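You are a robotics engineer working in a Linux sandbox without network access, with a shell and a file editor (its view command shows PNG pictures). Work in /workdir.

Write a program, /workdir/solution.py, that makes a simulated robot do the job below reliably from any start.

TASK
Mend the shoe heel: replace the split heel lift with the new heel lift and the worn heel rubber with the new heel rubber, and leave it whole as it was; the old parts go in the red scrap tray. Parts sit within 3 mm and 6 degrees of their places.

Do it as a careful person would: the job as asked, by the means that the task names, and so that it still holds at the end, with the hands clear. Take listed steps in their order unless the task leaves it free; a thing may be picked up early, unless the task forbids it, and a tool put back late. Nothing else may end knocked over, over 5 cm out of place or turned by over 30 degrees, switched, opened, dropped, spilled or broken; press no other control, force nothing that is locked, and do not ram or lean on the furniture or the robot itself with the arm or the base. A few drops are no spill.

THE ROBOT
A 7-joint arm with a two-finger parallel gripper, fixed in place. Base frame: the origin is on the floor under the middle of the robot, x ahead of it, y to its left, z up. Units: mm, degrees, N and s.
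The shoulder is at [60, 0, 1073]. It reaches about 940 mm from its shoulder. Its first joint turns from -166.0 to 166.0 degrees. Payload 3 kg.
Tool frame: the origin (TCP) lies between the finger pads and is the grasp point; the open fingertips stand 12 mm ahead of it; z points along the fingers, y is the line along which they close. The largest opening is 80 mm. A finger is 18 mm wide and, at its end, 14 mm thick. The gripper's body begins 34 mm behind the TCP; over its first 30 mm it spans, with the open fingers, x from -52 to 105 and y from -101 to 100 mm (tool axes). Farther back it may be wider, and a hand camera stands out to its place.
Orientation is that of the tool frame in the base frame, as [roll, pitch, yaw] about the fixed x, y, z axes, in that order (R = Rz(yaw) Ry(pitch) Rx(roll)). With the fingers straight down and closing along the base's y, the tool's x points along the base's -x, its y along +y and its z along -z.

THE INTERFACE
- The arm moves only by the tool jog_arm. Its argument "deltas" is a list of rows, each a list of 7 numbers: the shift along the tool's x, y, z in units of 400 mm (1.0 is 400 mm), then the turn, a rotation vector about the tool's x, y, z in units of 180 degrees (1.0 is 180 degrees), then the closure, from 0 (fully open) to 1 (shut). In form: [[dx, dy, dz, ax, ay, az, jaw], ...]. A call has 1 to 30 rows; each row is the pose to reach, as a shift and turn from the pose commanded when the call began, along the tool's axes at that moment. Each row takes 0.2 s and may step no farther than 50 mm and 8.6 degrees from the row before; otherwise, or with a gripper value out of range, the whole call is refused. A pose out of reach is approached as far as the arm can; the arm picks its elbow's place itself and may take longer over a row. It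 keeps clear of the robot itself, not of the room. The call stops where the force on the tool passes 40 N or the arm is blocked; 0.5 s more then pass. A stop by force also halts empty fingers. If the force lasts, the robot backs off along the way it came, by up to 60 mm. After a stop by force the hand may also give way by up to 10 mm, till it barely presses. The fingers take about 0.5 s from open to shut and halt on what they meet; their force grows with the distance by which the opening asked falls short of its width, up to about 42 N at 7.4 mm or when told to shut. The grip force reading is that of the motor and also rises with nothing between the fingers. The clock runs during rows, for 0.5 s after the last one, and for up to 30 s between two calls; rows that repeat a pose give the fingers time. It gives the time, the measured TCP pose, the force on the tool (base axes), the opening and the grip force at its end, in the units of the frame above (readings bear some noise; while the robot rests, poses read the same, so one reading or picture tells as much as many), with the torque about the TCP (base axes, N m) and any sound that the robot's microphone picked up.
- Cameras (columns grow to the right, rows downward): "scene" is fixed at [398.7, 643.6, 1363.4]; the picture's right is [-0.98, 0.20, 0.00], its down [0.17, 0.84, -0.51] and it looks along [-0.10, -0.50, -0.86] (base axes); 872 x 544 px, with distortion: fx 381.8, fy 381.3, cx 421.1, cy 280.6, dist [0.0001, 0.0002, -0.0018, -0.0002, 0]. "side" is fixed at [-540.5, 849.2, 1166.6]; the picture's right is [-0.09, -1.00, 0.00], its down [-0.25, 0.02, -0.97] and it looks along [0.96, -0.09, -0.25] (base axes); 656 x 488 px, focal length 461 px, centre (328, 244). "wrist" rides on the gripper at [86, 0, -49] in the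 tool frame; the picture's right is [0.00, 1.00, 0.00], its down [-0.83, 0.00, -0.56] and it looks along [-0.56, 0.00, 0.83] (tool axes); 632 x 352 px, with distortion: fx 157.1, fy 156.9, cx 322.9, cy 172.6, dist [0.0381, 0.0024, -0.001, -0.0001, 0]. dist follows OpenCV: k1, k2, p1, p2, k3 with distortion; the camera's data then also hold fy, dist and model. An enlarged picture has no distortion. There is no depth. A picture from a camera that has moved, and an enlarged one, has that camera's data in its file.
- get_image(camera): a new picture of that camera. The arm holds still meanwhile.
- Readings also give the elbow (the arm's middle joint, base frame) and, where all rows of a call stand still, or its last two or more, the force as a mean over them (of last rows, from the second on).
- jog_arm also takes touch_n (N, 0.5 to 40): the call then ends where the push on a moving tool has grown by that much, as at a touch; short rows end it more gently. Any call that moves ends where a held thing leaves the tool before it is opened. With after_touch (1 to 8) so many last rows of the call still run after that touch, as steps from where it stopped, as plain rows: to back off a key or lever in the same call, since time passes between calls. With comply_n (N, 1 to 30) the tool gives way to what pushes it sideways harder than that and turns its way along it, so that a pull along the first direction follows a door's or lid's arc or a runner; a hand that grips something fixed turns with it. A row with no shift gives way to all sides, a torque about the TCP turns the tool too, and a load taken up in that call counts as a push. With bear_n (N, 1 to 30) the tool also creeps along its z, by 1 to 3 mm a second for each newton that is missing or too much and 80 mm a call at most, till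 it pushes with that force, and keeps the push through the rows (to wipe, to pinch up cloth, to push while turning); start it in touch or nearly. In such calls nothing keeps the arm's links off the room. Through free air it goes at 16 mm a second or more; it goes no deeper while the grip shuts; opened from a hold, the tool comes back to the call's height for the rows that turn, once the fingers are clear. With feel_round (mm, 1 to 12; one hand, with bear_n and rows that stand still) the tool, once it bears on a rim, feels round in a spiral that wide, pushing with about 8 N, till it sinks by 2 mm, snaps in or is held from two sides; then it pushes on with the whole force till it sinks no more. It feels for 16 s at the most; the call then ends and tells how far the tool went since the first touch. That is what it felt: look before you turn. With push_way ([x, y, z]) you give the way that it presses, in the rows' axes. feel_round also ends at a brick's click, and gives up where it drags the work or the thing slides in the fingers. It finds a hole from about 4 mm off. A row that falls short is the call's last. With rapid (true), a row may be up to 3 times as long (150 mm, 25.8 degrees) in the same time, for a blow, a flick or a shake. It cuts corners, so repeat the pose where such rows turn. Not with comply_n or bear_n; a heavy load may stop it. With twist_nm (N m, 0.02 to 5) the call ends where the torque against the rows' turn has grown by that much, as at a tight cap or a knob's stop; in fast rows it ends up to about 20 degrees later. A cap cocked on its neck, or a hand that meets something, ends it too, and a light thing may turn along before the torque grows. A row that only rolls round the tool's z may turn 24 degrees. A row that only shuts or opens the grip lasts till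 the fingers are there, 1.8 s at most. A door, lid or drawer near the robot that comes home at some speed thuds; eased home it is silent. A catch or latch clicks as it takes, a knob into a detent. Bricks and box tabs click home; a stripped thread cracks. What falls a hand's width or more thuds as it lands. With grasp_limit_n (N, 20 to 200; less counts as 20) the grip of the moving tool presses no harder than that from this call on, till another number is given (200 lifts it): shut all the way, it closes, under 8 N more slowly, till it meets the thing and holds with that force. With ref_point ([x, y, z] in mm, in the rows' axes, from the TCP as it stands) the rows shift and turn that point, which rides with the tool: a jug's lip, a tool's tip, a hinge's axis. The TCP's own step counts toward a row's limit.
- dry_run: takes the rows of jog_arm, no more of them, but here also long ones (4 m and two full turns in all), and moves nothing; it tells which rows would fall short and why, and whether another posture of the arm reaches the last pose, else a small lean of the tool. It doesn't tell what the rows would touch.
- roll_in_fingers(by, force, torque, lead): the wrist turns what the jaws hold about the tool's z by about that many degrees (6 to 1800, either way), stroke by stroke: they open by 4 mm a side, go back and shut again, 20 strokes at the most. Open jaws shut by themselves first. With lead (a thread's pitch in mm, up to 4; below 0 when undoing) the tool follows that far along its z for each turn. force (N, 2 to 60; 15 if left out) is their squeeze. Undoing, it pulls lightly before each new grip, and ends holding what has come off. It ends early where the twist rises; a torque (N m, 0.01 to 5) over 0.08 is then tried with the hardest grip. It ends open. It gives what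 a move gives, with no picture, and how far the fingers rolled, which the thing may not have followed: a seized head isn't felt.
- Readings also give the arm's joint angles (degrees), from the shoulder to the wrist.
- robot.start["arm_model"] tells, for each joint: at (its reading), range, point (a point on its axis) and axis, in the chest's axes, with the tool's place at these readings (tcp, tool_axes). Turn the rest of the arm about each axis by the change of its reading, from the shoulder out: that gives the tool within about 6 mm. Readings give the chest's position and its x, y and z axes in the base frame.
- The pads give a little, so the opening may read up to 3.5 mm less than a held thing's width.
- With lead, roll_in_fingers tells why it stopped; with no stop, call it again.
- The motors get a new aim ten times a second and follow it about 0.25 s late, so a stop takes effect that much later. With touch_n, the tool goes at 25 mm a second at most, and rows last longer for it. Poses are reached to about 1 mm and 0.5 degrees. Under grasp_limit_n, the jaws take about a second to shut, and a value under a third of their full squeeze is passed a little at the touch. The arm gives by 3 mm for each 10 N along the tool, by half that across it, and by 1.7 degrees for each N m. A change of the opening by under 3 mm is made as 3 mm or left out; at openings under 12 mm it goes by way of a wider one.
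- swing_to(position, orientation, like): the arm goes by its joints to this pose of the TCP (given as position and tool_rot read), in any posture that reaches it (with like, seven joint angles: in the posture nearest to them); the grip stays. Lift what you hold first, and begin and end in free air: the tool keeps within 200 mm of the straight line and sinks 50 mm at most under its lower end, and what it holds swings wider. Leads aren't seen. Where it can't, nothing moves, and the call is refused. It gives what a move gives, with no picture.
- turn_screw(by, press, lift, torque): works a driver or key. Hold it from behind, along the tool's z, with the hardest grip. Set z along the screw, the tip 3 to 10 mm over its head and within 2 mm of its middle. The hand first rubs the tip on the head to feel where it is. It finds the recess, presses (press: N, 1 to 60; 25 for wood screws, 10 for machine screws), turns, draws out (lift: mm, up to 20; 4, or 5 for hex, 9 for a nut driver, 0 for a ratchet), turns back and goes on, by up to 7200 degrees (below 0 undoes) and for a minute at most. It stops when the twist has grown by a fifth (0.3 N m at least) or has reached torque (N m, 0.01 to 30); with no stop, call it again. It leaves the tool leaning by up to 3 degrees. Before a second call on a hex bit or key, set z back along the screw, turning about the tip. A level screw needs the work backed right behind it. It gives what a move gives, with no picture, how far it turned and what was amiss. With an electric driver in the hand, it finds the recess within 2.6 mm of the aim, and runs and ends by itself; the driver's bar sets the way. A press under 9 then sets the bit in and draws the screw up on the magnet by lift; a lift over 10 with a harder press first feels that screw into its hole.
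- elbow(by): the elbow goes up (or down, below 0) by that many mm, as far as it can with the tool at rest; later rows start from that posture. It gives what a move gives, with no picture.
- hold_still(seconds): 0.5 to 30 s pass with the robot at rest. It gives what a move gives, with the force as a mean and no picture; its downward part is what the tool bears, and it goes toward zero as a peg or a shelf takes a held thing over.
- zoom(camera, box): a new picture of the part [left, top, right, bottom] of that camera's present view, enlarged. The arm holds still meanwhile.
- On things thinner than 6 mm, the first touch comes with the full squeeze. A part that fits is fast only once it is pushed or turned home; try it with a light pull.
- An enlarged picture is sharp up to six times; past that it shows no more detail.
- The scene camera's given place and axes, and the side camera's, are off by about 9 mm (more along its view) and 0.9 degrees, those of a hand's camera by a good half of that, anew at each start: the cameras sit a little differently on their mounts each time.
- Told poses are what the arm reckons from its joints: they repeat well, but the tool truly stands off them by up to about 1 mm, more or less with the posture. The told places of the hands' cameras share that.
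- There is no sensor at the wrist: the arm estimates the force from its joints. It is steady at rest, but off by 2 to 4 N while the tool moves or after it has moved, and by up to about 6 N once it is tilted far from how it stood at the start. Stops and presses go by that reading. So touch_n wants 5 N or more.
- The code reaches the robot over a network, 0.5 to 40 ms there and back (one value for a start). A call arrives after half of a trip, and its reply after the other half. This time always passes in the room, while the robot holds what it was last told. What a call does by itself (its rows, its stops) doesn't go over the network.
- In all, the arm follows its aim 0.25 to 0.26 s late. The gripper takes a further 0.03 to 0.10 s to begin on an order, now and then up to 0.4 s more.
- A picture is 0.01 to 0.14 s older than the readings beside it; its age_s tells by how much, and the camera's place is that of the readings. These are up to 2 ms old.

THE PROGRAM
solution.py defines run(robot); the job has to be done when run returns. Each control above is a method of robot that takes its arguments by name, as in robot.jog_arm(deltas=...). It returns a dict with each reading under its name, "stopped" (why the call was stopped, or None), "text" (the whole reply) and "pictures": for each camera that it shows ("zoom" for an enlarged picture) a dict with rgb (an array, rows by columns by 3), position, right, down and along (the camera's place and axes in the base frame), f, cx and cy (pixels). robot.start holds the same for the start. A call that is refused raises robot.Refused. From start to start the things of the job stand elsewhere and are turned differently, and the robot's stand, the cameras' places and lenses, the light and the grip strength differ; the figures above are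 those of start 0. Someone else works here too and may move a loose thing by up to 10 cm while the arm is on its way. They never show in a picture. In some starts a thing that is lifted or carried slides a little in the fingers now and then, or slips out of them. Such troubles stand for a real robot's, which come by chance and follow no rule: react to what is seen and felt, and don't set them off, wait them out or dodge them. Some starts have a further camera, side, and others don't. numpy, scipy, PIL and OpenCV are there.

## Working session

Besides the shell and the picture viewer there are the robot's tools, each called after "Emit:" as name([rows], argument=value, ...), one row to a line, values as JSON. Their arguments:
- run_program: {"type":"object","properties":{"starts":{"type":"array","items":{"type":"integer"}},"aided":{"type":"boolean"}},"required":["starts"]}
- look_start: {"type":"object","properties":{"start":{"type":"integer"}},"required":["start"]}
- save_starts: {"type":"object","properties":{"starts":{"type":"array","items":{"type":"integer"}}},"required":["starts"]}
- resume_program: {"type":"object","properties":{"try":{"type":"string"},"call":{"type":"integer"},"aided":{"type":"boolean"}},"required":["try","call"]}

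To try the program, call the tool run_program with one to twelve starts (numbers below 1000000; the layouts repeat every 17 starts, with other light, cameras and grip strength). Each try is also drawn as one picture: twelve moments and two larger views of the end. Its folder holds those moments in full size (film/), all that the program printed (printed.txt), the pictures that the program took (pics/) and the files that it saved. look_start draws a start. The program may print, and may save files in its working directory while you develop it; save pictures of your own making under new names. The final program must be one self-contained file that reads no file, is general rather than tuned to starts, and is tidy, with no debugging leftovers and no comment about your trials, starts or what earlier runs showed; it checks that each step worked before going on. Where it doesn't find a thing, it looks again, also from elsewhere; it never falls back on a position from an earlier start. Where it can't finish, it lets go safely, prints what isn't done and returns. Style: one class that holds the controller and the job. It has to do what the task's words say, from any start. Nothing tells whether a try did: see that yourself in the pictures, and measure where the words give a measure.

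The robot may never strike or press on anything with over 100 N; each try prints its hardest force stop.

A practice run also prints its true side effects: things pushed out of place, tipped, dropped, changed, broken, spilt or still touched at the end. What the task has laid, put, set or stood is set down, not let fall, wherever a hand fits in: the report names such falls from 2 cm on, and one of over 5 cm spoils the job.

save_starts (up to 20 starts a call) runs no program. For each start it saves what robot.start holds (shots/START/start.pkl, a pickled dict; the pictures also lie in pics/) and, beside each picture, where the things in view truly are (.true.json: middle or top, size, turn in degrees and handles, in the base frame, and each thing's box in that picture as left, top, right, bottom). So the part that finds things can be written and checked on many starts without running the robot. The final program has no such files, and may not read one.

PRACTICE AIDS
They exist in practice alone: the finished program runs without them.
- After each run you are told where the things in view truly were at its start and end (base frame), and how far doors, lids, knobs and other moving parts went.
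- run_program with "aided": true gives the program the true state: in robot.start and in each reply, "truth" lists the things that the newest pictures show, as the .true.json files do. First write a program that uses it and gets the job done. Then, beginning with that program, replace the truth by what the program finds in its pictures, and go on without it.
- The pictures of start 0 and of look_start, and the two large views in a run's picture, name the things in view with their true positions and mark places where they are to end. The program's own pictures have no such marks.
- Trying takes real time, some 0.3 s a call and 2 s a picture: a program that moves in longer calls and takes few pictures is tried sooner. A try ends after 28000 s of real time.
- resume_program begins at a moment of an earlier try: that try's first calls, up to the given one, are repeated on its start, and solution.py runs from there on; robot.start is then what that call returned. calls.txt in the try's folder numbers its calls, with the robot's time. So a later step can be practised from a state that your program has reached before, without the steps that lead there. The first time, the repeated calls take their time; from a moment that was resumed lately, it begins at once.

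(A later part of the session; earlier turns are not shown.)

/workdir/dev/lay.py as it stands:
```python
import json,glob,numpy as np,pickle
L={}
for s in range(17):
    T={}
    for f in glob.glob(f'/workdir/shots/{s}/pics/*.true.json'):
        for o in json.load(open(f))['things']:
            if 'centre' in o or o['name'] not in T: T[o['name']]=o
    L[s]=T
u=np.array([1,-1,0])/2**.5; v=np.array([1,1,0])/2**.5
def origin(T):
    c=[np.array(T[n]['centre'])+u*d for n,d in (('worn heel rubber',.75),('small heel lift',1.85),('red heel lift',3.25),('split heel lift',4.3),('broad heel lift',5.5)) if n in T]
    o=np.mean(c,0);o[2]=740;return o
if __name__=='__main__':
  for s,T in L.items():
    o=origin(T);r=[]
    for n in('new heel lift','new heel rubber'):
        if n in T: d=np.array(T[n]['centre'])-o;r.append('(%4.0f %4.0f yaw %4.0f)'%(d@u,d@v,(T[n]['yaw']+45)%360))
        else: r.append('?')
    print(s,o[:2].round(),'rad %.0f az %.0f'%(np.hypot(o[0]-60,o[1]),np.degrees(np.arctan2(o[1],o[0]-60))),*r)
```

```bash
cd /workdir/dev; cat src/e_job.py
```

```text
    # Finding things

    def find_bench(self):
        """A rough point on the bench, under the red tray, and a hand camera's view that shows it."""
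        home, seen = self.tool, red_patches(self.picture('scene'))
        for shift, yaw in ((0, 0), (120, 50), (-120, 100), (120, 150), (-120, 200)):
            if yaw:
                aside = flat(yaw=self.bearing(home))[:3, 1] * shift
                self.travel(pose(home[:3, 3] + aside) @ downward(self.bearing(home) + 100 + yaw))
            picture = self.picture('wrist')
            patches = red_patches(picture)
            pairs = [(*tray_between(patch, other), patch) for patch in patches for other in seen]
            misfit, point, patch = min(pairs, key=lambda pair: pair[0], default=(np.inf, None, None))
            if misfit < 2.5:
                self.mat_tint = patch['round']
                return point, self.view_of(picture)
            seen += patches
        raise RuntimeError('the red tray is not in sight')

    def mat_middle(self, view, near):
        """The middle of the mat as far as a view shows it; takes the mat's colour from there."""
        image, seen, grid = self.plan_view(view, pose(near), (700, 700), 6)
        green = tint(image)[..., 0] < self.mat_tint[0] + 0.05
        mat = ((self.likeness(image, 'mat') > 0.8) & green & seen).astype(np.uint8)
        count, labels = cv2.connectedComponents(cv2.morphologyEx(mat, cv2.MORPH_CLOSE, np.ones((3, 3))))
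        close = (norm(grid, axis=2) < 250) & (mat > 0)
        sizes = np.bincount(labels[close], minlength=count)
        if sizes.max() < 50:
            return near
        cells = (labels == sizes.argmax()) & (mat > 0)
        self.mat_tint = np.median(tint(image[cells & close]), axis=0)
        return near + [*grid[cells].mean(0), 0]

    def find_heel(self):
        middle, view = self.find_bench()
        for turn in (180, 180, 220, 140):
            middle = self.mat_middle(view, middle)
            over = pose(middle) @ flat(yaw=self.bearing(pose(middle)) + turn)
            self.travel(over @ flat(20, 0, 290) @ downward(0))
            view = self.look()
            self.mat_middle(view, middle)
            place, score, _ = self.spot(view, WORN, over @ flat(z=PARTS[WORN][3]), (190, 330),
                                        range(-45, 46, 15), slack=LEVEL)
            if score > 0.6:
                self.heel = flat(*place[:2, 3], place[2, 3] - PARTS[WORN][3], heading(place[:, 0]))
                return
        raise RuntimeError('the heel is not in sight')

    def calibrate(self):
        """Finds the hand camera's true mount and the heel's place from several views and a touch."""
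        worn, sightings = self.heel @ flat(z=PARTS[WORN][3]), []
        for yaw, back, height in ((-90, 0, 190), (-45, 40, 175), (45, 0, 170), (0, 0, 165), (0, 45, 165)):
            tool = self.heel @ flat(z=height, yaw=yaw) @ flat(-back) @ downward(0)
            if self.in_reach(tool):
                self.travel(tool)
                view = self.look(worn[:3, 3], 55)
                _, score, marks = self.spot(view, WORN, worn, (35, 35), range(-24, 25, 6), 0, LEVEL)
                if score > 0.7:
                    sightings.append((view, marks))
        if len(sightings) < 4:
            raise RuntimeError('the heel does not show clearly')

        def mount(values):
            return pose(values[:3]) @ self.mount @ step([0, 0, 0, *values[3:6]])

        def misses(values):
            return np.concatenate([
                ((project(view, apply(inv(view['tool'] @ mount(values)) @ worn @ step(values[6:]), points))
                  - marks) * normals).sum(1) for view, (points, marks, normals) in sightings])

        values = np.zeros(12)
        for scale in (20, 5, 1.5):
            values = solve(misses, values, [15, 15, 15, 0.5, 0.5, 0.5, 30, 30, 30, 0.1, 0.1, 10], scale)
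        if np.median(abs(misses(values))) > 1.0:
            raise RuntimeError('the views of the heel disagree')
        worn, self.mount = worn @ step(values[6:]), mount(values)
        self.heel = flat(*worn[:2, 3], worn[2, 3] - PARTS[WORN][3], heading(worn[:, 0]))
        error = self.feel_top(17, 25) - sum(PARTS[WORN][2:])
        self.heel, self.mount = lifted(self.heel, error), lifted(self.mount, -error)
        self.rise(35)
        self.grip(OPEN)

    def feel_top(self, ahead, doubt):
        """Touches the heel with shut fingers till two touches agree; gives its height there."""
        self.grip(0)
        top = self.heel @ flat(ahead, 0, sum(PARTS[self.stack[-1]][2:]) + FINGERTIP) @ downward(0)
        self.move(lifted(top, doubt + 5))
        heights = []
        for pace in (3.0, 1.0, 1.0, 1.0):
            if self.move(lifted(top, -doubt - 8), pace, touch_n=9):
                break
            heights.append(self.tool[2, 3] - FINGERTIP - 0.2 - self.heel[2, 3])
            if len(heights) > 1 and abs(heights[-1] - heights[-2]) < 0.8:
                return heights[-1]
            self.move(lifted(top, self.tool[2, 3] + 5 - top[2, 3]))
        raise RuntimeError('the heel is not felt where it is seen')

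    def survey(self):
        """Looks over the bench from three places for the leaflet, the tray, the parts and bare mat."""
        views = []
        for x, y, yaw in ((250, -20, 0), (90, 0, 0), (-100, -20, -90)):
            self.travel(self.heel @ flat(x, y, 270) @ downward(yaw))
            views.append(self.look())
        self.leaflet = None
        away = self.heel @ flat(yaw=180 * ((self.heel[:3, 3] - self.shoulder) @ self.heel[:3, 1] < 0))
        score, strip = max((self.matches(view, 'leaflet', rectangle(LEAFLET_HALF, 10), away @ flat(0, 140),
                                         (250, 90), 2.0, np.arange(-20, 21), count=1)[0] for view in views),
                           key=lambda match: match[0])
        if score > 0.4:
            self.leaflet = strip @ step([0, -10, 0, -LEAFLET_LEAN, 0, 0])
        self.free = False
        for view in views:
            image, seen, _ = self.plan_view(view, self.heel, MAP_HALF, MAP_CELL)
            self.free = self.free | (seen & (self.likeness(image, 'mat') > 0.3))
        self.mark_free(self.free, self.free)
        if not any(self.see_tray(view, self.heel, MAP_HALF) for view in views):
            raise RuntimeError('the red tray is not in sight')
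        for name in (NEW_LIFT, NEW_RUBBER):
            if name not in self.stack and name != self.held:
                self.see_part(views, name, self.heel, MAP_HALF)

    def cells_round(self, place, radius):
        x, y = np.meshgrid(*(np.arange(-half, half + 1, MAP_CELL) for half in MAP_HALF))
        return norm(np.dstack([x, y]) - (inv(self.heel) @ place)[:2, 3], axis=2) < radius

    def mark_free(self, cells, free):
        self.free = np.where(cells, free, self.free)
        bare = cv2.morphologyEx(self.free.astype(np.uint8), cv2.MORPH_CLOSE, np.ones((3, 3)))
        self.rooms = cv2.distanceTransform(bare, cv2.DIST_L2, 5) * MAP_CELL

    def see_tray(self, view, near, half):
        shape, rim_plane = rectangle(*TRAY_OUTER), near @ flat(z=TRAY_RIM)
        top = self.matches(view, 'tray', shape, rim_plane, half, 4.0, np.arange(-90, 90, 5), count=1)[0][1]
        score, top = self.matches(view, 'tray', shape, top, (20, 20), 1.2, np.arange(-6, 6.1), 20.0, 1)[0]
        if score > 0.9:
            self.tray = top @ flat(z=-TRAY_RIM)
        return score > 0.9

    def see_part(self, views, name, near, half, heights=(0,), slack=ON_PLANE):
        place, score, _ = max((self.spot(view, name, near, half, heights, slack=slack) for view in views),
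                              key=lambda fit: fit[1])
        if score > 0.6:
            self.lying[name] = place
        return score > 0.6

    def find_tray(self):
        for _ in range(2):
            if self.see_tray(self.look_down_on(self.tray, 200, 150), self.tray, (130, 130)):
                return
            self.survey()
        raise RuntimeError('the red tray does not show clearly')

    def find_part(self, name):
        """Looks for a missing part, first where it was last and then all over the bench."""
        spots = [self.heel @ flat(x, y) for x, y in ((-110, -50), (-40, 70), (60, -100), (-250, -30),
                                                     (130, 70), (220, -90), (340, -20), (-400, 0))]
        last = self.missing.get(name, spots[0])
        x, y, z = (inv(self.heel) @ last)[:3, 3]
        over_shoe = -70 < x < 240 and abs(y) < 70 and z > 70
        if over_shoe and self.find_on_shoe(name):
            return
        for spot in [last] + sorted(spots, key=lambda spot: norm((spot - last)[:2, 3])):
            spot = flat(*spot[:2, 3], self.heel[2, 3], heading(self.heel[:, 0]))
            if (self.viewpoint(spot, 190) is not None
                    and self.see_part([self.look_down_on(spot, 190)], name, spot, (190, 190), (0, 8))):
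                return
        if over_shoe or not self.find_on_shoe(name):
            raise RuntimeError(f'the {name} is not in sight')

    def find_on_shoe(self, name):
        """Looks for a part that has dropped onto the pins or lies on the shoe."""
        view, top = self.look_at_heel(), sum(PARTS[self.stack[-1]][2:])
        if top == PARTS[name][3] and self.uppermost(view, [name, self.stack[-1]])[0] == name:
            self.stack.append(name)
            return True
        middle = self.heel @ flat(80)
        self.travel(self.heel @ flat(z=210) @ downward(0))
        return self.see_part([self.look(apply(middle, [0, 0, 100]), 130)], name, middle, (120, 50),
                             (86, 96, 106, 116), LOOSE)

    def look_down_on(self, place, height, radius=None):
        tool = self.viewpoint(place, height)
        if tool is None:
            raise RuntimeError('no pose to look from')
        self.travel(tool)
        return self.look(place[:3, 3], radius)

    def look_at_heel(self):
        self.travel(self.heel @ flat(-42, 0, 165) @ downward(0))
        return self.look(apply(self.heel, [0, 0, sum(PARTS[self.stack[-1]][2:])]), 45)

    def uppermost(self, view, names):
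        """Which of these parts the view shows on top and in its seat, and its pose; or two Nones."""
        fits = [(name, *self.fit(view, name, self.heel @ flat(x, y, PARTS[name][3]), SEATED, pinned=True))
                for name in names for x, y in ((0, 0), (1, 0), (-1, 0), (0, 0.7), (0, -0.7))]
        name, place, score, _ = max(fits, key=lambda fit: fit[2])
        return (name, place) if score > 0.7 else (None, None)

    # Handling parts

    def check_load(self):
        """Measures how the held part lies in the fingers."""
        name = self.held
        view = self.look(apply(self.tool @ self.load, [0, 0, 4]), 42)
        tool = view['tool']
        if name == NEW_RUBBER:  # The grip squashes it, so it is measured along a stretched y.
            breadth = np.ptp(outline(name) @ self.load[1, :2]) - 0.4
            view['tool'] = tool @ np.diag([1, np.clip(breadth / self.width, 1, 1.1), 1, 1])
        place, score, _ = self.fit(view, name, tool @ self.load, LOOSE)
        for tilt in (0, 12, -12, 25, -25, 40, -40, 55, -55):
            if score > 0.75:
                break
            plane = tool @ flat(z=9) @ step([0, 0, 0, 0, tilt, 0]) @ flat(z=-9) @ self.load
            place, score, _ = max((place, score, _), self.spot(view, name, plane, (18, 12), (-5, 0, 5), 30, LOOSE),
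                                  key=lambda fit: fit[1])
        if score > 0.45:
            self.load = inv(tool) @ place
        return score > 0.45

    def forget(self, name):
        """Notes that a part is not where it was taken to be."""
        if name in self.stack:
            self.stack.remove(name)
            self.missing[name] = self.heel @ flat(z=PARTS[name][3])
        else:
            self.missing[name] = self.lying.pop(name)

    def close_on(self, name, place):
        self.grip(0)
        self.forget(name)
        self.held, self.load = name, inv(self.tool) @ place
        if self.width < 2 * PARTS[name][1] - 6:
            self.lost()

    def pull_off(self, name):
        """Draws the uppermost part off the pins."""
        shown, place = self.uppermost(self.look_at_heel(), self.stack[-2:])
        if shown != name:
            return self.forget(name)
        seat = flat(*place[:2, 3], self.heel[2, 3] + PARTS[name][3], heading(place[:, 0]))
        tool = seat @ flat(GRIP_AHEAD, 0, FINGERTIP + 1.8) @ downward(0)
        self.grip(2 * PARTS[name][1] + 16)
        self.move(lifted(tool, self.aim[2, 3] - tool[2, 3]), 25.0)
        self.move(lifted(tool, 14))
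        if self.feel_to(tool, exact=True) > 2.5:
            raise RuntimeError(f'the fingers do not get round the {name}')
        self.close_on(name, seat)
        if not (self.rise(8, 2.0) and self.rise(PIN_TOP + 12 - PARTS[name][3], 5.0)):
            self.held = None
            self.stack.append(name)
            self.grip(self.width + 14)
            raise RuntimeError(f'the {name} does not come off')

    def drag_out(self, name):
        """Draws a part that the fingers cannot get round into the open with one fingertip."""
        plan, place = self.plan_drag(name, self.lying[name]), self.lying[name]
        if plan is None:
            self.forget(name)
            raise RuntimeError(f'the hand cannot get at the {name}')
        start, end = plan
        self.grip(OPEN)
        self.travel(lifted(start, 70))
        self.forget(name)
        if self.feel_to(lifted(start, 8), 5.0) < 3:
            self.feel_to(lifted(start, -4), 1.0)
            self.move(lifted(end, -4), 4.0)
            self.missing[name] = end @ inv(start) @ place
        self.rise(70)

    def look_again(self, name):
        """The pose of a lying part as seen from right over it, or None."""
        place = self.lying[name]
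        view = self.look(place[:3, 3], 55)
        now, score, _ = self.spot(view, name, place, (15, 15), turn=7.5)
        if score < 0.85:
            other, other_score, _ = self.spot(view, name, place, (15, 15), (-6, 0, 6), 15, LOOSE)
            if other_score > score + 0.12:
                now, score = other, other_score
        return now if score > 0.5 else None

    def pick_up(self, name):
        """Takes a loose part, unless it turns out to lie elsewhere or has to be drawn out first."""
        place = self.lying[name]
        plan = self.plan_grasp(name, place)
        if plan is None:
            return self.drag_out(name)
        tool, opening = plan
        self.grip(opening)
        self.travel(lifted(tool, 70))
        now = self.look_again(name)
        if now is None:
            return self.forget(name)
        self.lying[name] = now
        if abs(six_of(inv(place) @ now)).max() > 3.5:
            return
        tool = now @ inv(place) @ tool
        if self.feel_to(lifted(tool, 12), 5.0) > 3 or self.feel_to(tool) > 2.5:
            self.rise(70)
            return self.forget(name)
        self.mark_free(self.cells_round(now, 45), True)
        self.close_on(name, now)
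        self.move(lifted(tool, 70), 8.0)
        self.check_load()

    def take(self, name):
        """Gets a part into the fingers from wherever it is."""
        for _ in range(10):
            if self.held == name:
                return
            if name in self.stack:
                self.pull_off(name)
            elif name in self.lying:
                self.pick_up(name)
            else:
                self.find_part(name)
        raise RuntimeError(f'the {name} could not be picked up')

    def set_down(self, place, spare):
        """Lays the held part at a place and opens the fingers by spare mm."""
        self.travel(lifted(self.placing(place), 70))
        self.check_load()
        tool = self.placing(place)
        self.move(lifted(tool, 45), 10.0)
        if self.feel_to(lifted(tool, 14), 5.0) > 3:
            raise RuntimeError(f'something is in the way of the {self.held}')
        self.feel_to(lifted(tool, -1.5), 1.5)
        name, self.held = self.held, None
        self.lying[name] = place
        self.grip(self.width + spare)
        self.rise(70)

    def park(self, name):
        """Puts a part on a bare piece of the mat, turned so that it is easy to take."""
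        self.take(name)
        for _ in range(4):
            place = self.plan_parking()
            view = self.look_down_on(place, 125, 75)
            image, seen, _ = self.plan_view(view, self.heel, MAP_HALF, MAP_CELL)
            self.mark_free(seen & self.cells_round(place, 48), self.likeness(image, 'mat') > 0.1)
            if self.room(place) > 38:
                return self.set_down(place, 14)
        raise RuntimeError('no free place on the mat')

    def scrap(self, name):
        """Lays a part in the tray, unless it is there already, and sees that it lies there."""
        if name not in self.lying or not self.in_tray(self.lying[name]):
            self.take(name)
            self.find_tray()
            self.set_down(self.plan_scrapping(), RELEASE)
        view = self.look_down_on(self.tray, 130, 110)
        self.see_tray(view, self.tray, (130, 130))
        floor = self.tray @ flat(z=TRAY_FLOOR)
        if not (self.see_part([view], name, floor, TRAY_OUTER)
                or self.see_part([view], name, floor, TRAY_OUTER, (4, 12), LOOSE)):
            self.forget(name)
            self.find_part(name)
        if name not in self.lying or not self.in_tray(self.lying[name]):
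            raise RuntimeError(f'the {name} is not in the tray')

    def take_to_mount(self, name):
        for _ in range(4):
            self.take(name)
            if self.mountable():
                return
            self.park(name)
        raise RuntimeError(f'the {name} does not lie right in the fingers')

    def put_on(self, name):
        """Threads a part onto the pins, down to its seat."""
        self.take_to_mount(name)
        pins, share, _ = self.fit_edges(self.look_at_heel(), pin_edges, self.heel, FIXED)
        pins, seat = pins if share > 0.5 else self.heel, PARTS[name][3]

        def at(height):
            return pins @ flat(z=height) @ inv(self.load)

        def height():
            return (inv(pins) @ self.tool @ self.load)[2, 3]

        self.travel(at(PIN_TOP + 28))
        self.move(at(PIN_TOP + 11), 5.0, rest=3)
        if not (self.check_load() and self.mountable()):
            raise RuntimeError(f'the {name} has shifted in the fingers')
        self.move(at(PIN_TOP + 6), 3.0, exact=True)
        self.move(at(PIN_TOP + 2.5), 2.0, exact=True)
        self.feel_to(at(PIN_TOP - 5), 1.0, exact=True)
        if height() < PIN_TOP - 2.8:
            self.feel_to(lifted(self.aim, seat - 1.5 - height()), 2.0, 12.0)
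        if height() > seat + 2.2:
            self.follow([self.aim], rest=4, bear_n=12, feel_round=2.5, push_way=(-self.aim[2, :3]).tolist())
        if height() > seat + 2.2:
            self.rise(PIN_TOP + 20 - height(), 4.0)
            raise RuntimeError(f'the {name} does not go down to its seat')
        self.held = None
        self.stack.append(name)
        self.grip(self.width + 14)
        self.rise(PIN_TOP + 25 - seat)

    def refit(self, name):
        """Puts a part on the heel, unless it is there already, and sees that it sits in its seat."""
        if name not in self.stack:
            self.put_on(name)
        if self.uppermost(self.look_at_heel(), self.stack[-2:])[0] != name:
            self.forget(name)
            raise RuntimeError(f'the {name} is not in its seat')

    def press_home(self):
        """Presses the rubber down with shut fingers till it snaps onto the pins."""
        def home():
            return self.snapped or self.tool[2, 3] - FINGERTIP - self.heel[2, 3] < RUBBER_TOP + 0.6

        self.feel_top(0, 4)
        self.follow([self.aim], rest=10, bear_n=PRESS_FORCE)
        if not home():
            self.move(lifted(self.tool, -2.5), 0.5, exact=True, rest=3)
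        done = home()
        self.rise(45)
        self.grip(OPEN)
        if not done:
            raise RuntimeError(f'the {NEW_RUBBER} is not home')

    def make_handy(self, name):
        """Moves a loose part into the open if the hand cannot take it squarely where it lies."""
        if name != self.held and name not in self.lying:
            self.find_part(name)
        if name in self.lying:
            _, tool, opening = self.grasps(name, self.lying[name])[0]
            if self.clear(tool, self.hand_points(opening), self.obstacles(name), 12):
                return
        self.park(name)

    # The job

    def back_off(self):
        """Brings the hand straight up into free air."""
        if not self.held:
            self.grip(self.opening)
        if self.heel is not None:
            self.rise(max(10, self.heel[2, 3] + 165 - self.tool[2, 3]))
        if not self.held:
            self.grip(OPEN)

    def attempt(self, action, *parts):
        """Does a step, starting it afresh from free air when it goes wrong; False if it never works."""
        for again in range(6):
            try:
                if again:
                    self.back_off()
                action(*parts)
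                return True
            except (RuntimeError, self.robot.Refused) as trouble:
                print(f'Trouble: {trouble}.')
        return False

    def let_go(self):
        """Sets down what the hand still holds, right below it if nowhere else, and clears off."""
        if self.held and not self.attempt(self.park, self.held) and self.held:
            self.feel_to(lifted(self.aim, self.heel[2, 3] + FINGERTIP - self.aim[2, 3]), 2.0)
            self.held, self.opening = None, min(OPEN, self.width + 14)
        self.back_off()

    def get_bearings(self):
        self.heel = None
        self.find_heel()
        self.calibrate()

    def mend(self):
        steps = [('find the heel', self.get_bearings), ('look over the bench', self.survey),
                 ('scrap the', self.scrap, WORN), ('set aside the', self.park, SMALL),
                 ('set aside the', self.park, RED), ('scrap the', self.scrap, SPLIT),
                 ('put on the', self.refit, NEW_LIFT), ('lay out the', self.make_handy, NEW_RUBBER),
                 ('put back the', self.refit, RED), ('put back the', self.refit, SMALL),
                 ('put on the', self.refit, NEW_RUBBER), ('press the rubber home', self.press_home),
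                 ('check the', self.scrap, WORN), ('check the', self.scrap, SPLIT),
                 ('check the', self.refit, NEW_RUBBER)]
        undone = []
        for index, (_, action, *parts) in enumerate(steps):
            if not self.attempt(action, *parts):
                self.attempt(self.let_go)
                if action != self.scrap or parts[0] in self.stack:
                    undone += steps[index:]
                    break
                undone.append(steps[index])
        self.attempt(self.rise, 80, 25.0)
        if undone:
            print('Not done:', '; '.join(' '.join([words, *parts]) for words, _, *parts in undone))
        else:
            print('The heel is mended and the old parts are in the tray.')


def run(robot):
    HeelMender(robot).mend()
```

```bash
cd /workdir/dev; cat wrap.py judge.py vw.py t12.py
```

```text
# ---- dev wrapper
import pickle, time, traceback, sys
_LOG = open('log.txt', 'w'); _VIEWS = []; _M = []
def _p(*a): print(*a, file=_LOG, flush=True)
def _r(x, n=1): return np.round(np.asarray(x, float), n).tolist()
def _rel(P):
    m = _M[0]
    if P is None: return None
    Q = inv(m.heel) @ P if m.heel is not None else P
    return '(%.1f %.1f %.1f y%.1f p%.1f r%.1f)' % (*Q[:3, 3], heading(Q[:, 0]), np.degrees(np.arcsin(Q[2, 0])), np.degrees(np.arcsin(Q[2, 1])))
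def _fmt(x):
    if isinstance(x, np.ndarray) and x.shape == (4, 4): return _rel(x)
    if isinstance(x, dict): return 'v%s' % x.get('id')
    if isinstance(x, (tuple, list)): return '[' + ' '.join(_fmt(y) for y in x if not (isinstance(y, tuple) and len(y) == 3 and isinstance(y[0], np.ndarray))) + ']'
    if isinstance(x, (float, np.floating)): return '%.2f' % x
    if isinstance(x, np.ndarray): return str(_r(x))[:20]
    return getattr(x, '__name__', str(x))[:20]
_depth = [0]; _inner = [0]
def _trace(name, quiet=False):
    f = getattr(HeelMender, name)
    def g(self, *a, **k):
        if quiet:
            _inner[0] += 1; t = time.process_time()
            try: r = f(self, *a, **k)
            finally: _inner[0] -= 1
            if not _inner[0]:
                _p(' ' * _depth[0] + name, ' '.join(_fmt(x) for x in a[:3]), '->', _fmt(r), '%.1fs' % (time.process_time() - t))
                if name in ('fit', 'spot'): a[0].setdefault('fits', []).append((a[1], r[0], r[1], self.mount, k.get('pinned', False), self.mat_tint))
                if name == 'uppermost' and r[0]: a[0].setdefault('fits', []).append((r[0], r[1], 1, self.mount, True, self.mat_tint))
                if name == 'matches': a[0].setdefault('polys', []).append((a[2], r[0][1], r[0][0], self.mount))
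            return r
        _p(' ' * _depth[0] + name.upper(), ' '.join(_fmt(x) for x in a)); _depth[0] += 1
        try: return f(self, *a, **k)
        except RuntimeError as e: _p(' ' * _depth[0] + '!! ' + str(e)); raise
        finally:
            _depth[0] -= 1
            if name == 'calibrate': _p('heel', _r(self.heel[:3, 3], 2), heading(self.heel[:, 0]), 'mount', _r(self.mount[:3, 3] - self.told_mount[:3, 3]), _r(six_of(inv(self.told_mount) @ self.mount)[3:], 2), 'mat', _r(self.mat_tint, 2))
            if name == 'check_load' and self.held: _p(' ' * _depth[0] + ' load', _r(six_of(flat(GRIP_AHEAD, 0, FINGERTIP + 1.5) @ downward(0) @ self.load)))
    g.__name__ = name
    setattr(HeelMender, name, g)
for _n in 'fit uppermost fit_edges spot matches plan_grasp plan_drag plan_parking plan_scrapping'.split(): _trace(_n, True)
for _n in ('find_heel calibrate feel_top survey find_tray find_part find_on_shoe let_go check_load pull_off drag_out pick_up set_down park scrap put_on refit press_home make_handy back_off ' + globals().get('_MORE', '')).split(): _trace(_n)
_vo = HeelMender.view_of
def _view_of(self, picture):
    v = _vo(self, picture); v['id'] = len(_VIEWS); v['raw'] = picture['rgb']; v['heel'] = self.heel; v['held'] = self.held; v['load'] = self.load; v['call'] = self.robot.n; _VIEWS.append(v); return v
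HeelMender.view_of = _view_of
class _Spy:
    def __init__(s, robot): s.r = robot; s.start = robot.start; s.Refused = robot.Refused; s.n = 0
    def zoom(s, **k):
        s.n += 1; r = s.r.zoom(**k)
        ch = ['%s %s' % (o['name'].replace(' heel', ''), _rel(flat(*o.get('centre', o.get('top')), o['yaw'])) + ('tilt%s' % o['tilt'] if o.get('tilt') else '')) for o in r.get('truth') or [] if s.changed(o)]
        if ch: _p(' ' * _depth[0] + '  truth', *ch)
        return r
    T = {}
    def changed(s, o):
        key = (o['name'], 'centre' in o); v = (o.get('centre', o.get('top')), o['yaw']); c = s.T.get(key) != v; s.T[key] = v; return c
    def jog_arm(s, **k):
        s.n += 1; r = s.r.jog_arm(**k)
        P = pose(r['position'], Rotation.from_euler('xyz', r['tool_rot'], degrees=True).as_matrix())
        extra = [l for l in r['text'].split('\n') if not l.startswith(('t:', 'position', 'tool_rot', 'ft_force', 'moment', 'width', 'gripper_force', 'joint', 'elbow', 'chest', 'mean force'))]
        _p(' ' * _depth[0] + '  #%d t%.0f n%d' % (s.n, r['t'], len(k['deltas'])), *['%s=%s' % (a[0], b) for a, b in k.items() if a not in ('deltas', 'grasp_limit_n')], _rel(P), 'F', r['ft_force'], 'w', r['width'], 'g', r['gripper_force'], ' '.join(extra).replace('the force on the tool changed by as much as was asked', 'touch').split('; the commanded pose')[0][:150])
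        return r
def run(robot):
    t = time.process_time()
    try:
        m = HeelMender(_Spy(robot)); _M.append(m); m.mend()
    except Exception: _p(traceback.format_exc()); print(traceback.format_exc()[-600:])
    finally:
        for v in _VIEWS: v.pop('rgb', None)
        pickle.dump(_VIEWS, open('views.pkl', 'wb')); _p('cpu', time.process_time() - t)
import sys,glob,re,numpy as np
for d in sorted(sum([glob.glob('/workdir/runs/%s*'%a) for a in sys.argv[1:]],[])):
    try: L=open(d+'/log.txt').read()
    except Exception: continue
    print(d.split('/')[-1],'| parks',L.count('PARK '),'drags',L.count('DRAG_OUT'),'finds',L.count('FIND_PART'),'|',re.findall(r'heard: (\w+)',L),set(re.findall(r'!! (.*)',L)),re.findall(r'cpu (\d+)',L))
    for n in re.findall(r'\n +load (\[.*\])',L):
        v=np.array(eval(n))
        if (abs(v)>[2,1,1.6,1.5,1.5,2]).any(): print('    load',n)
import sys,pickle,glob
exec(open('/workdir/dev/final.py').read())
def load(run):
    d=sorted(glob.glob(f'/workdir/runs/{run}*'))[0]; return pickle.load(open(d+'/views.pkl','rb'))
def draw(v,gain=1.0,marks=True,fits=None):
    im=np.clip(255*(v['raw'][:,:,::-1]/255.)**(1/gain),0,255).astype(np.uint8).copy()
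    if not marks: return im
    fits=v.get('fits',[]) if fits is None else fits
    best={}
    for f in fits:
        if f[0] not in best or f[2]>best[f[0]][2]: best[f[0]]=f
    y=14
    cv2.putText(im,'v%d'%v['id'],(2,y),0,0.5,(0,255,255),1)
    for name,P,score,mount,pinned,_ in best.values():
        M=inv(v['tool']@mount)@P
        pts,_=part_edges(name,pinned,inv(M)[:3,3],norm(M[:3,3])/v['f'])
        for q in project(v,apply(M,pts)): cv2.circle(im,(int(q[0]*16),int(q[1]*16)),12,(0,255,0),-1,cv2.LINE_AA,4)
        y+=16;cv2.putText(im,'%s %.2f'%(name,score),(2,y),0,0.45,(0,255,255),1)
    for corners,P,score,mount in v.get('polys',[]):
        q=project(v,apply(inv(v['tool']@mount)@P,np.insert(np.asarray(corners,float),2,0,axis=1)))
        cv2.polylines(im,[np.clip(q,-3000,3000).astype(np.int32)],True,(255,255,0),1)
    return im
def sheet(ims,cols=3,size=440,out='/workdir/v/a.png'):
    res=[]
    for i in ims:
        s=size/max(i.shape[:2]);j=cv2.resize(i,None,fx=s,fy=s,interpolation=cv2.INTER_AREA if s<1 else cv2.INTER_CUBIC);res.append(j)
    H=max(j.shape[0] for j in res)
    res=[cv2.copyMakeBorder(j,0,H-j.shape[0],0,size-j.shape[1],0) for j in res]
    cols=min(cols,len(res))
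    while len(res)%cols: res.append(res[0]*0)
    cv2.imwrite(out,np.vstack([np.hstack(res[i:i+cols]) for i in range(0,len(res),cols)]))
if __name__=='__main__':
    V=load(sys.argv[1]);ids=[int(a) for a in sys.argv[2].split(',')]
    gain=float(sys.argv[3]) if len(sys.argv)>3 else 1;cols=int(sys.argv[4]) if len(sys.argv)>4 else 3
    sheet([draw(V[i],gain) for i in ids],cols,1320//cols)
import pickle,time,sys
exec(open('final.py').read())
from lay import L,origin
def setup(k):
    class R: pass
    r=R();r.start=pickle.load(open(f'../shots/{k}/start.pkl','rb'));m=HeelMender(r);T=L[k]
    m.heel=flat(*origin(T),-45);m.tray=m.heel@flat(306,-35)
    if 'heel leaflet' in T:
        o=T['heel leaflet'];m.leaflet=flat(*o['centre'][:2],740,o['yaw'])@step([0,-68,0,-LEAFLET_LEAN,0,0])
    else: m.leaflet=m.heel@step([0,95,0,-LEAFLET_LEAN,0,0])
    m.free=np.zeros((141,241),bool);x,y=np.meshgrid(*(np.arange(-h,h+1,4) for h in MAP_HALF));v0=(inv(m.heel)@m.leaflet)[1,3]
    m.mark_free(True,(x>-365)&(x<405)&(y>-168)&(y<min(132,v0))&~((x>-40)&(x<210)&(abs(y)<45)))
    for n in (NEW_LIFT,NEW_RUBBER):
        o=T[n];m.lying[n]=flat(*o['centre'][:2],740,o['yaw'])@flat((PARTS[n][0]-FRONT)/2)
    m.stack=[BROAD];return m,v0
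def desc(m,n):
    P=m.lying[n];g=m.plan_grasp(n,P)
    if g is None: return 'DRAG' if m.plan_drag(n,P) else 'NONE'
    Q=inv(P)@g[0];return '%4.0f/%2.0f'%(heading(Q[:,0]),np.degrees(np.arcsin(Q[2,0])))
if __name__=='__main__':
  rng=np.random.default_rng(0)
  for k in range(17):
    m,v0=setup(k);out=[desc(m,NEW_LIFT)];m.lying.pop(NEW_LIFT);m.stack=[BROAD,NEW_LIFT];out.append(desc(m,NEW_RUBBER))
    bad=[];nd=0
    for _ in range(25):
        while 1:
            P=m.heel@flat(rng.uniform(-330,230),rng.uniform(-140,v0-25),0,rng.uniform(0,360))
            if m.clearance([P],np.insert(rim(outline(RED),4)[0],2,3,axis=1),m.obstacles(NEW_RUBBER))>0: break
        m.lying={RED:P};d=desc(m,RED);nd+=d=='DRAG';m.lying={}
        if d=='NONE': bad.append(np.round((inv(m.heel)@P)[:2,3]).astype(int).tolist())
    print(k,'v0 %.0f'%v0,*out,'drags',nd,bad)
```

Emit:
run_program(starts=[5,9,14,3], aided=true)

```text
start 5: the program ran to its end; ended at 407 s after 248 calls; force stops 0; side effects: none; picture: runs/010_start5/film.png
truly, at the start (base frame, mm): broad heel lift middle [305.0, 605.0, 820.0], turned -45.0 degrees; new heel lift middle [268.0, 744.0, 744.0], turned 108.0 degrees; red heel lift middle [307.0, 603.0, 836.0], turned -45.0 degrees; small heel lift middle [307.0, 602.0, 844.0], turned -45.0 degrees; new heel rubber middle [350.0, 662.0, 744.0], turned 80.0 degrees; split heel lift middle [306.0, 604.0, 828.0], turned -45.0 degrees; worn heel rubber middle [308.0, 601.0, 853.0], turned -45.0 degrees; red scrap tray top [501.0, 359.0, 744.0], turned -45.0 degrees
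truly, at the end (base frame, mm): broad heel lift middle [305.0, 604.0, 820.0], turned -45.0 degrees; new heel lift middle [306.0, 603.0, 828.0], turned -45.0 degrees; red heel lift middle [306.0, 603.0, 836.0], turned -45.0 degrees; small heel lift middle [308.0, 602.0, 844.0], turned -45.0 degrees; new heel rubber middle [308.0, 601.0, 853.0], turned -45.0 degrees; split heel lift middle [471.0, 336.0, 748.0], turned 0.0 degrees; worn heel rubber middle [526.0, 386.0, 748.0], turned -90.0 degrees; red scrap tray top [501.0, 359.0, 744.0], turned -45.0 degrees; heel leaflet middle [489.0, 744.0, 873.0], turned -45.0 degrees; red scrap tray middle [501.0, 359.0, 754.0], turned -45.0 degrees
The heel is mended and the old parts are in the tray.

start 9: the program ran to its end; ended at 284 s after 164 calls; force stops 0; side effects: none; picture: runs/010_start9/film.png
truly, at the start (base frame, mm): broad heel lift middle [376.0, 463.0, 820.0], turned -45.0 degrees; new heel lift middle [357.0, 546.0, 744.0], turned -12.0 degrees; red heel lift middle [377.0, 461.0, 836.0], turned -45.0 degrees; small heel lift middle [378.0, 461.0, 844.0], turned -45.0 degrees; new heel rubber middle [167.0, 489.0, 744.0], turned 51.0 degrees; split heel lift middle [376.0, 462.0, 828.0], turned -45.0 degrees; worn heel rubber middle [379.0, 460.0, 853.0], turned -45.0 degrees; red scrap tray top [571.0, 218.0, 744.0], turned -45.0 degrees; red scrap tray middle [571.0, 218.0, 754.0], turned -45.0 degrees; heel leaflet middle [560.0, 602.0, 873.0], turned -45.0 degrees
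truly, at the end (base frame, mm): broad heel lift middle [376.0, 463.0, 820.0], turned -45.0 degrees; new heel lift middle [357.0, 546.0, 744.0], turned -12.0 degrees; red heel lift middle [279.0, 422.0, 744.0], turned -135.0 degrees; small heel lift middle [255.0, 591.0, 744.0], turned -45.0 degrees; new heel rubber middle [167.0, 489.0, 744.0], turned 51.0 degrees; split heel lift middle [549.0, 201.0, 748.0], turned -90.0 degrees; worn heel rubber middle [596.0, 245.0, 748.0], turned 180.0 degrees; red scrap tray top [571.0, 218.0, 744.0], turned -45.0 degrees; heel leaflet middle [560.0, 602.0, 873.0], turned -45.0 degrees
Trouble: the red heel lift is not in the fingers.
Trouble: the red heel lift is not in the fingers.
Trouble: the hand cannot get at the new heel lift.
Trouble: the hand cannot get at the new heel lift.
Trouble: the hand cannot get at the new heel lift.
Trouble: the hand cannot get at the new heel lift.
Trouble: the hand cannot get at the new heel lift.
Trouble: the hand cannot get at the new heel lift.
Not done: put on the new heel lift; lay out the new heel rubber; put back the red heel lift; put back the small heel lift; put on the new heel rubber; press the rubber home; check the worn heel rubber; check the split heel lift; check the new heel rubber

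start 14: the program ran to its end; ended at 423 s after 257 calls; force stops 0; side effects: none; picture: runs/010_start14/film.png
truly, at the start (base frame, mm): broad heel lift middle [446.0, 534.0, 820.0], turned -45.0 degrees; new heel lift middle [256.0, 580.0, 744.0], turned -113.0 degrees; red heel lift middle [448.0, 532.0, 836.0], turned -45.0 degrees; small heel lift middle [449.0, 531.0, 844.0], turned -45.0 degrees; new heel rubber middle [430.0, 603.0, 744.0], turned 76.0 degrees; split heel lift middle [447.0, 533.0, 828.0], turned -45.0 degrees; worn heel rubber middle [450.0, 530.0, 853.0], turned -45.0 degrees; red scrap tray top [642.0, 288.0, 744.0], turned -45.0 degrees; red scrap tray middle [642.0, 288.0, 754.0], turned -45.0 degrees
truly, at the end (base frame, mm): broad heel lift middle [446.0, 534.0, 820.0], turned -45.0 degrees; new heel lift middle [447.0, 534.0, 828.0], turned -45.0 degrees; red heel lift middle [448.0, 532.0, 836.0], turned -45.0 degrees; small heel lift middle [449.0, 532.0, 844.0], turned -45.0 degrees; new heel rubber middle [450.0, 530.0, 853.0], turned -45.0 degrees; split heel lift middle [662.0, 322.0, 748.0], turned -90.0 degrees; worn heel rubber middle [615.0, 264.0, 748.0], turned 0.0 degrees; red scrap tray top [642.0, 288.0, 744.0], turned -45.0 degrees; heel leaflet middle [589.0, 698.0, 873.0], turned -42.0 degrees; red scrap tray middle [642.0, 288.0, 754.0], turned -45.0 degrees
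Trouble: the new heel rubber is not in the fingers.
The heel is mended and the old parts are in the tray.

start 3: the program ran to its end; ended at 385 s after 232 calls; force stops 0; side effects: none; picture: runs/010_start3/film.png
truly, at the start (base frame, mm): broad heel lift middle [340.0, 499.0, 820.0], turned -45.0 degrees; new heel lift middle [337.0, 378.0, 744.0], turned -87.0 degrees; red heel lift middle [342.0, 497.0, 836.0], turned -45.0 degrees; small heel lift middle [343.0, 496.0, 844.0], turned -45.0 degrees; new heel rubber middle [235.0, 555.0, 744.0], turned 85.0 degrees; split heel lift middle [341.0, 498.0, 828.0], turned -45.0 degrees; worn heel rubber middle [344.0, 495.0, 853.0], turned -45.0 degrees; red scrap tray top [536.0, 253.0, 744.0], turned -45.0 degrees; red scrap tray middle [536.0, 253.0, 754.0], turned -45.0 degrees
truly, at the end (base frame, mm): broad heel lift middle [340.0, 498.0, 820.0], turned -45.0 degrees; new heel lift middle [342.0, 498.0, 828.0], turned -45.0 degrees; red heel lift middle [342.0, 497.0, 836.0], turned -45.0 degrees; small heel lift middle [343.0, 496.0, 844.0], turned -45.0 degrees; new heel rubber middle [344.0, 495.0, 853.0], turned -44.0 degrees; split heel lift middle [567.0, 274.0, 748.0], turned 180.0 degrees; worn heel rubber middle [512.0, 231.0, 748.0], turned -89.0 degrees; heel leaflet middle [500.0, 657.0, 873.0], turned -44.0 degrees; red scrap tray middle [536.0, 253.0, 754.0], turned -45.0 degrees
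The heel is mended and the old parts are in the tray.
```

```bash
cd /workdir/dev; python3 judge.py 010; grep -v '^ *#' ../runs/010_start9/log.txt | cut -c1-220 | sed -n '28,140p'
```

```text
010_start14 | parks 3 drags 2 finds 3 | ['pop', 'thud', 'snap'] {'the new heel rubber is not in the fingers'} ['39']
    load [-0.6, 0.1, -1.7, 0.3, 0.1, -0.5]
    load [2.2, -0.5, 0.2, -0.3, -0.3, -89.8]
    load [2.4, -0.6, 0.3, -0.2, -0.5, -89.6]
    load [0.1, 0.1, -3.6, -0.2, -2.3, -0.0]
    load [0.3, 0.1, -3.1, -0.2, -1.9, -0.0]
010_start3 | parks 3 drags 1 finds 1 | ['pop', 'snap'] set() ['37']
    load [-8.3, -1.1, 0.1, 0.0, -0.4, 5.2]
    load [-8.3, -1.2, 0.0, -0.1, -0.5, 5.4]
    load [1.3, -0.9, -0.4, 0.0, -0.4, -90.0]
    load [1.4, -1.0, -0.3, 0.1, -0.5, -89.9]
010_start5 | parks 4 drags 1 finds 1 | ['pop', 'snap'] set() ['37']
    load [-0.6, -0.0, -4.3, -0.2, -2.4, -0.2]
    load [-1.7, 0.0, -4.1, -0.0, -3.1, -0.1]
    load [1.7, -4.4, -0.3, -0.1, 0.1, -90.3]
    load [1.3, -4.4, -0.2, 0.2, -0.3, -90.0]
    load [5.3, 1.3, 2.4, 3.3, -0.4, -168.4]
    load [5.3, 1.2, 2.4, 3.2, -0.5, -168.5]
010_start9 | parks 4 drags 6 finds 7 | ['pop'] {'the hand cannot get at the new heel lift', 'the red heel lift is not in the fingers'} ['44']
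    load [0.3, -1.3, 0.2, 0.9, 0.1, 10.6]
    load [0.3, -1.3, 0.2, 0.9, 0.0, 10.6]
    load [0.7, -0.3, -1.6, 0.4, -3.2, -0.1]
    truth worn rubber (247.5 -33.7 189.9 y-0.1 p0.0 r0.0)
  matches v11 tray [[55.0, -85.0], [55. -> [[1.86 (304.4 -33.2 28.0 y0.0 p0.0 r0.0)]] 0.1s
  matches v11 tray [[55.0, -85.0], [55. -> [[1.87 (304.4 -34.4 28.0 y0.0 p0.0 r0.0)]] 0.1s
 plan_scrapping  -> (304.4 1.6 4.0 y-135.0 p0.0 r0.0) 0.3s
 SET_DOWN (304.4 1.6 4.0 y-135.0 p0.0 r0.0) 6.00
  CHECK_LOAD 
     truth worn rubber (304.8 2.3 77.9 y-135.1 p0.0 r0.0)
   fit v12 worn heel rubber (304.2 1.3 72.5 y-134.6 p0.0 r-0.2) -> [(304.3 2.1 72.5 y-134.8 p0.0 r0.1) 0.72] 0.0s
   spot v12 worn heel rubber (304.2 1.3 72.5 y-134.6 p0.0 r-0.2) -> [(304.3 2.1 72.5 y-134.8 p0.0 r0.1) 0.70] 0.3s
   spot v12 worn heel rubber (303.5 0.6 72.3 y-134.6 p12.0 r-0.1) -> [(304.3 2.1 72.5 y-134.8 p0.0 r0.1) 0.72] 0.2s
   spot v12 worn heel rubber (304.9 2.0 73.0 y-134.7 p-12.0 r-0.3) -> [(308.1 5.9 78.7 y-135.2 p-20.7 r1.1) 0.34] 0.2s
   spot v12 worn heel rubber (302.6 -0.3 72.2 y-134.6 p25.0 r-0.0) -> [(291.2 -9.8 76.2 y-147.6 p27.0 r9.0) 0.41] 0.2s
   spot v12 worn heel rubber (305.6 2.7 73.8 y-134.8 p-25.0 r-0.4) -> [(304.9 3.2 79.8 y-133.8 p-26.4 r-1.6) 0.33] 0.2s
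   spot v12 worn heel rubber (301.7 -1.3 72.5 y-134.6 p40.0 r0.0) -> [(298.6 -9.8 71.0 y-176.1 p32.6 r21.4) 0.40] 0.2s
   spot v12 worn heel rubber (306.1 3.3 74.9 y-134.9 p-40.0 r-0.4) -> [(302.8 1.5 82.8 y-133.3 p-27.4 r-2.6) 0.34] 0.2s
   spot v12 worn heel rubber (300.8 -2.2 73.1 y-134.6 p55.0 r0.1) -> [(305.0 -5.8 60.0 y178.1 p41.4 r25.5) 0.27] 0.1s
   spot v12 worn heel rubber (306.5 3.6 76.2 y-135.2 p-55.0 r-0.5) -> [(313.1 4.8 75.6 y-134.3 p-49.8 r0.9) 0.23] 0.1s
   load [-0.5, -0.3, -0.5, 0.3, 0.1, -0.5]
   truth worn rubber (304.1 1.6 7.9 y-135.1 p0.0 r0.0)
 matches v13 tray [[55.0, -85.0], [55. -> [[1.74 (308.4 -34.4 28.0 y0.0 p0.0 r0.0)]] 0.1s
 matches v13 tray [[55.0, -85.0], [55. -> [[1.67 (304.8 -34.4 28.0 y0.0 p0.0 r0.0)]] 0.1s
 spot v13 worn heel rubber (304.8 -34.4 4.0 y0.0 p0.0 r0.0) -> [(304.3 1.1 4.0 y-135.3 p0.0 r-0.0) 0.94] 0.3s
PARK small heel lift
 PULL_OFF small heel lift
  uppermost v14 [red heel lift small heel lift] -> [small heel lift (-0.0 -0.0 100.2 y-0.1 p-0.1 r0.1)] 0.2s
 plan_parking  -> (-180.0 5.0 0.0 y0.0 p0.0 r0.0) 0.3s
   truth red lift (-4.2 0.5 95.9 y-0.1 p0.0 r0.0) small lift (-239.0 5.0 115.9 y-0.1 p0.0 r0.0) split lift (-4.2 0.5 87.9 y-0.1 p0.0 r0.0)
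 SET_DOWN (-180.0 5.0 0.0 y0.0 p0.0 r0.0) 14
  CHECK_LOAD 
     truth small lift (-181.7 5.6 73.9 y-0.1 p0.0 r0.0)
   fit v16 small heel lift (-179.6 5.2 70.1 y-0.0 p0.1 r-0.0) -> [(-180.5 5.0 69.7 y-0.1 p-0.1 r0.4) 1.00] 0.0s
   load [-0.4, -0.3, -0.1, 0.5, 0.3, -0.1]
PARK red heel lift
 PULL_OFF red heel lift
    truth small lift (-181.7 5.6 3.9 y-0.1 p0.0 r0.0)
  uppermost v17 [split heel lift red heel lift] -> [red heel lift (-0.1 0.2 91.5 y-0.0 p0.4 r0.1)] 0.1s
 plan_parking  -> (-45.0 -100.0 0.0 y-90.0 p0.0 r0.0) 0.2s
   truth red lift (-106.1 -99.8 114.9 y-0.1 p0.0 r0.0)
 SET_DOWN (-45.0 -100.0 0.0 y-90.0 p0.0 r0.0) 14
  CHECK_LOAD 
     truth red lift (-45.3 -95.6 73.9 y-90.1 p0.0 r0.0)
   fit v19 red heel lift (-45.1 -99.6 70.2 y-89.8 p-0.0 r-0.2) -> [(-45.2 -98.7 69.8 y-89.9 p-0.1 r0.5) 0.96] 0.0s
   load [-0.7, -0.3, -1.0, 0.8, 0.2, -0.2]
  !! the red heel lift is not in the fingers
 !! the red heel lift is not in the fingers
BACK_OFF 
PARK red heel lift
 FIND_PART red heel lift
    truth red lift (-44.6 -94.9 3.9 y-90.1 p0.0 r0.0)
  spot v20 red heel lift (-44.1 -102.8 0.0 y0.0 p0.0 r0.0) -> [(-43.9 -97.3 -0.0 y-90.2 p0.0 r0.0) 0.96] 1.5s
 PICK_UP red heel lift
  plan_grasp red heel lift (-43.9 -97.3 -0.0 y-90.2 p0.0 r0.0) -> [(-43.9 -99.3 13.2 y-90.2 p0.0 r-0.0) 70.80] 0.1s
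  spot v21 red heel lift (-43.9 -97.3 -0.0 y-90.2 p0.0 r0.0) -> [(-43.4 -98.1 -0.1 y-90.0 p0.1 r0.1) 1.00] 0.1s
  !! the red heel lift is not in the fingers
 !! the red heel lift is not in the fingers
BACK_OFF 
PARK red heel lift
 FIND_PART red heel lift
    truth red lift (-108.2 -56.7 3.9 y-89.1 p0.0 r0.0)
  spot v22 red heel lift (-42.9 -100.2 0.0 y0.0 p0.0 r0.0) -> [(-107.3 -58.6 -0.0 y-88.5 p0.0 r0.0) 0.84] 1.2s
 PICK_UP red heel lift
  plan_grasp red heel lift (-107.3 -58.6 -0.0 y-88.5 p0.0 r0.0) -> [(-105.9 -60.9 13.2 y-100.5 p0.0 r-0.0) 76.57] 0.1s
  spot v23 red heel lift (-107.3 -58.6 -0.0 y-88.5 p0.0 r0.0) -> [(-107.1 -60.0 -0.0 y-88.7 p0.1 r0.1) 0.88] 0.1s
  CHECK_LOAD 
     truth red lift (-106.8 -58.1 73.9 y-90.1 p0.0 r0.0)
   fit v24 red heel lift (-107.0 -60.7 69.5 y-88.6 p0.2 r0.1) -> [(-106.6 -60.9 69.5 y-90.2 p0.1 r0.8) 0.89] 0.0s
   load [0.3, -1.3, 0.2, 0.9, 0.1, 10.6]
 plan_parking  -> (-45.0 -100.0 0.0 y-90.0 p0.0 r0.0) 0.4s
   truth red lift (-104.0 -101.9 115.9 y10.9 p0.0 r0.0)
 SET_DOWN (-45.0 -100.0 0.0 y-90.0 p0.0 r0.0) 14
  CHECK_LOAD 
     truth red lift (-44.6 -96.4 74.9 y-90.1 p0.0 r0.0)
   fit v26 red heel lift (-44.7 -99.5 70.2 y-90.1 p0.0 r0.9) -> [(-44.7 -99.5 70.3 y-90.1 p0.1 r0.8) 0.90] 0.0s
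   load [0.3, -1.3, 0.2, 0.9, 0.0, 10.6]
SCRAP split heel lift
 PULL_OFF split heel lift
    truth red lift (-45.3 -97.1 3.9 y-90.1 p0.0 r0.0)
  uppermost v27 [broad heel lift split heel lift] -> [split heel lift (-0.1 0.2 84.5 y-0.0 p-0.2 r0.1)] 0.2s
 FIND_TRAY 
    truth split lift (244.0 -33.0 188.9 y-0.1 p0.0 r0.0)tilt4
  matches v28 tray [[55.0, -85.0], [55. -> [[1.76 (304.8 -34.4 28.0 y0.0 p0.0 r0.0)]] 0.1s
  matches v28 tray [[55.0, -85.0], [55. -> [[1.77 (304.8 -34.4 28.0 y0.0 p0.0 r0.0)]] 0.1s
 plan_scrapping  -> (304.8 -67.4 4.0 y-45.0 p0.0 r0.0) 2.8s
 SET_DOWN (304.8 -67.4 4.0 y-45.0 p0.0 r0.0) 6.00
  CHECK_LOAD 
     truth split lift (301.9 -62.8 74.9 y-45.1 p0.0 r0.0)tilt3
   fit v29 split heel lift (305.2 -66.7 74.2 y-44.6 p0.1 r-0.3) -> [(305.8 -67.0 72.5 y-46.3 p2.6 r1.8) 0.63] 0.0s
   spot v29 split heel lift (305.2 -66.7 74.2 y-44.6 p0.1 r-0.3) -> [(305.5 -67.2 72.1 y-44.8 p3.1 r0.4) 0.93] 0.1s
   load [0.7, -0.3, -1.6, 0.4, -3.2, -0.1]
   truth split lift (301.9 -62.8 7.9 y-45.1 p0.0 r0.0)
 matches v30 tray [[55.0, -85.0], [55. -> [[1.58 (304.8 -34.4 28.0 y0.0 p0.0 r0.0)]] 0.1s
 matches v30 tray [[55.0, -85.0], [55. -> [[1.51 (304.8 -35.6 28.0 y0.0 p0.0 r0.0)]] 0.1s
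 spot v30 split heel lift (304.8 -35.6 4.0 y0.0 p0.0 r0.0) -> [(304.8 -66.0 4.0 y-45.0 p-0.0 r0.0) 0.79] 0.6s
REFIT new heel lift
 PUT_ON new heel lift
  PICK_UP new heel lift
   plan_grasp new heel lift (-71.6 48.8 -0.0 y32.9 p-0.0 r-0.0) -> None 0.2s
   DRAG_OUT new heel lift
    plan_drag new heel lift (-71.6 48.8 -0.0 y32.9 p-0.0 r-0.0) -> None 0.6s
    !! the hand cannot get at the new heel lift
   !! the hand cannot get at the new heel lift
  !! the hand cannot get at the new heel lift
 !! the hand cannot get at the new heel lift
BACK_OFF 
REFIT new heel lift
 PUT_ON new heel lift
  FIND_PART new heel lift
   spot v31 new heel lift (-71.6 48.8 0.0 y0.0 p0.0 r0.0) -> [(-73.7 49.4 -0.0 y32.9 p0.0 r-0.0) 1.00] 1.5s
  PICK_UP new heel lift
   plan_grasp new heel lift (-73.7 49.4 -0.0 y32.9 p0.0 r-0.0) -> None 0.3s
   DRAG_OUT new heel lift
    plan_drag new heel lift (-73.7 49.4 -0.0 y32.9 p0.0 r-0.0) -> None 0.9s
    !! the hand cannot get at the new heel lift
```

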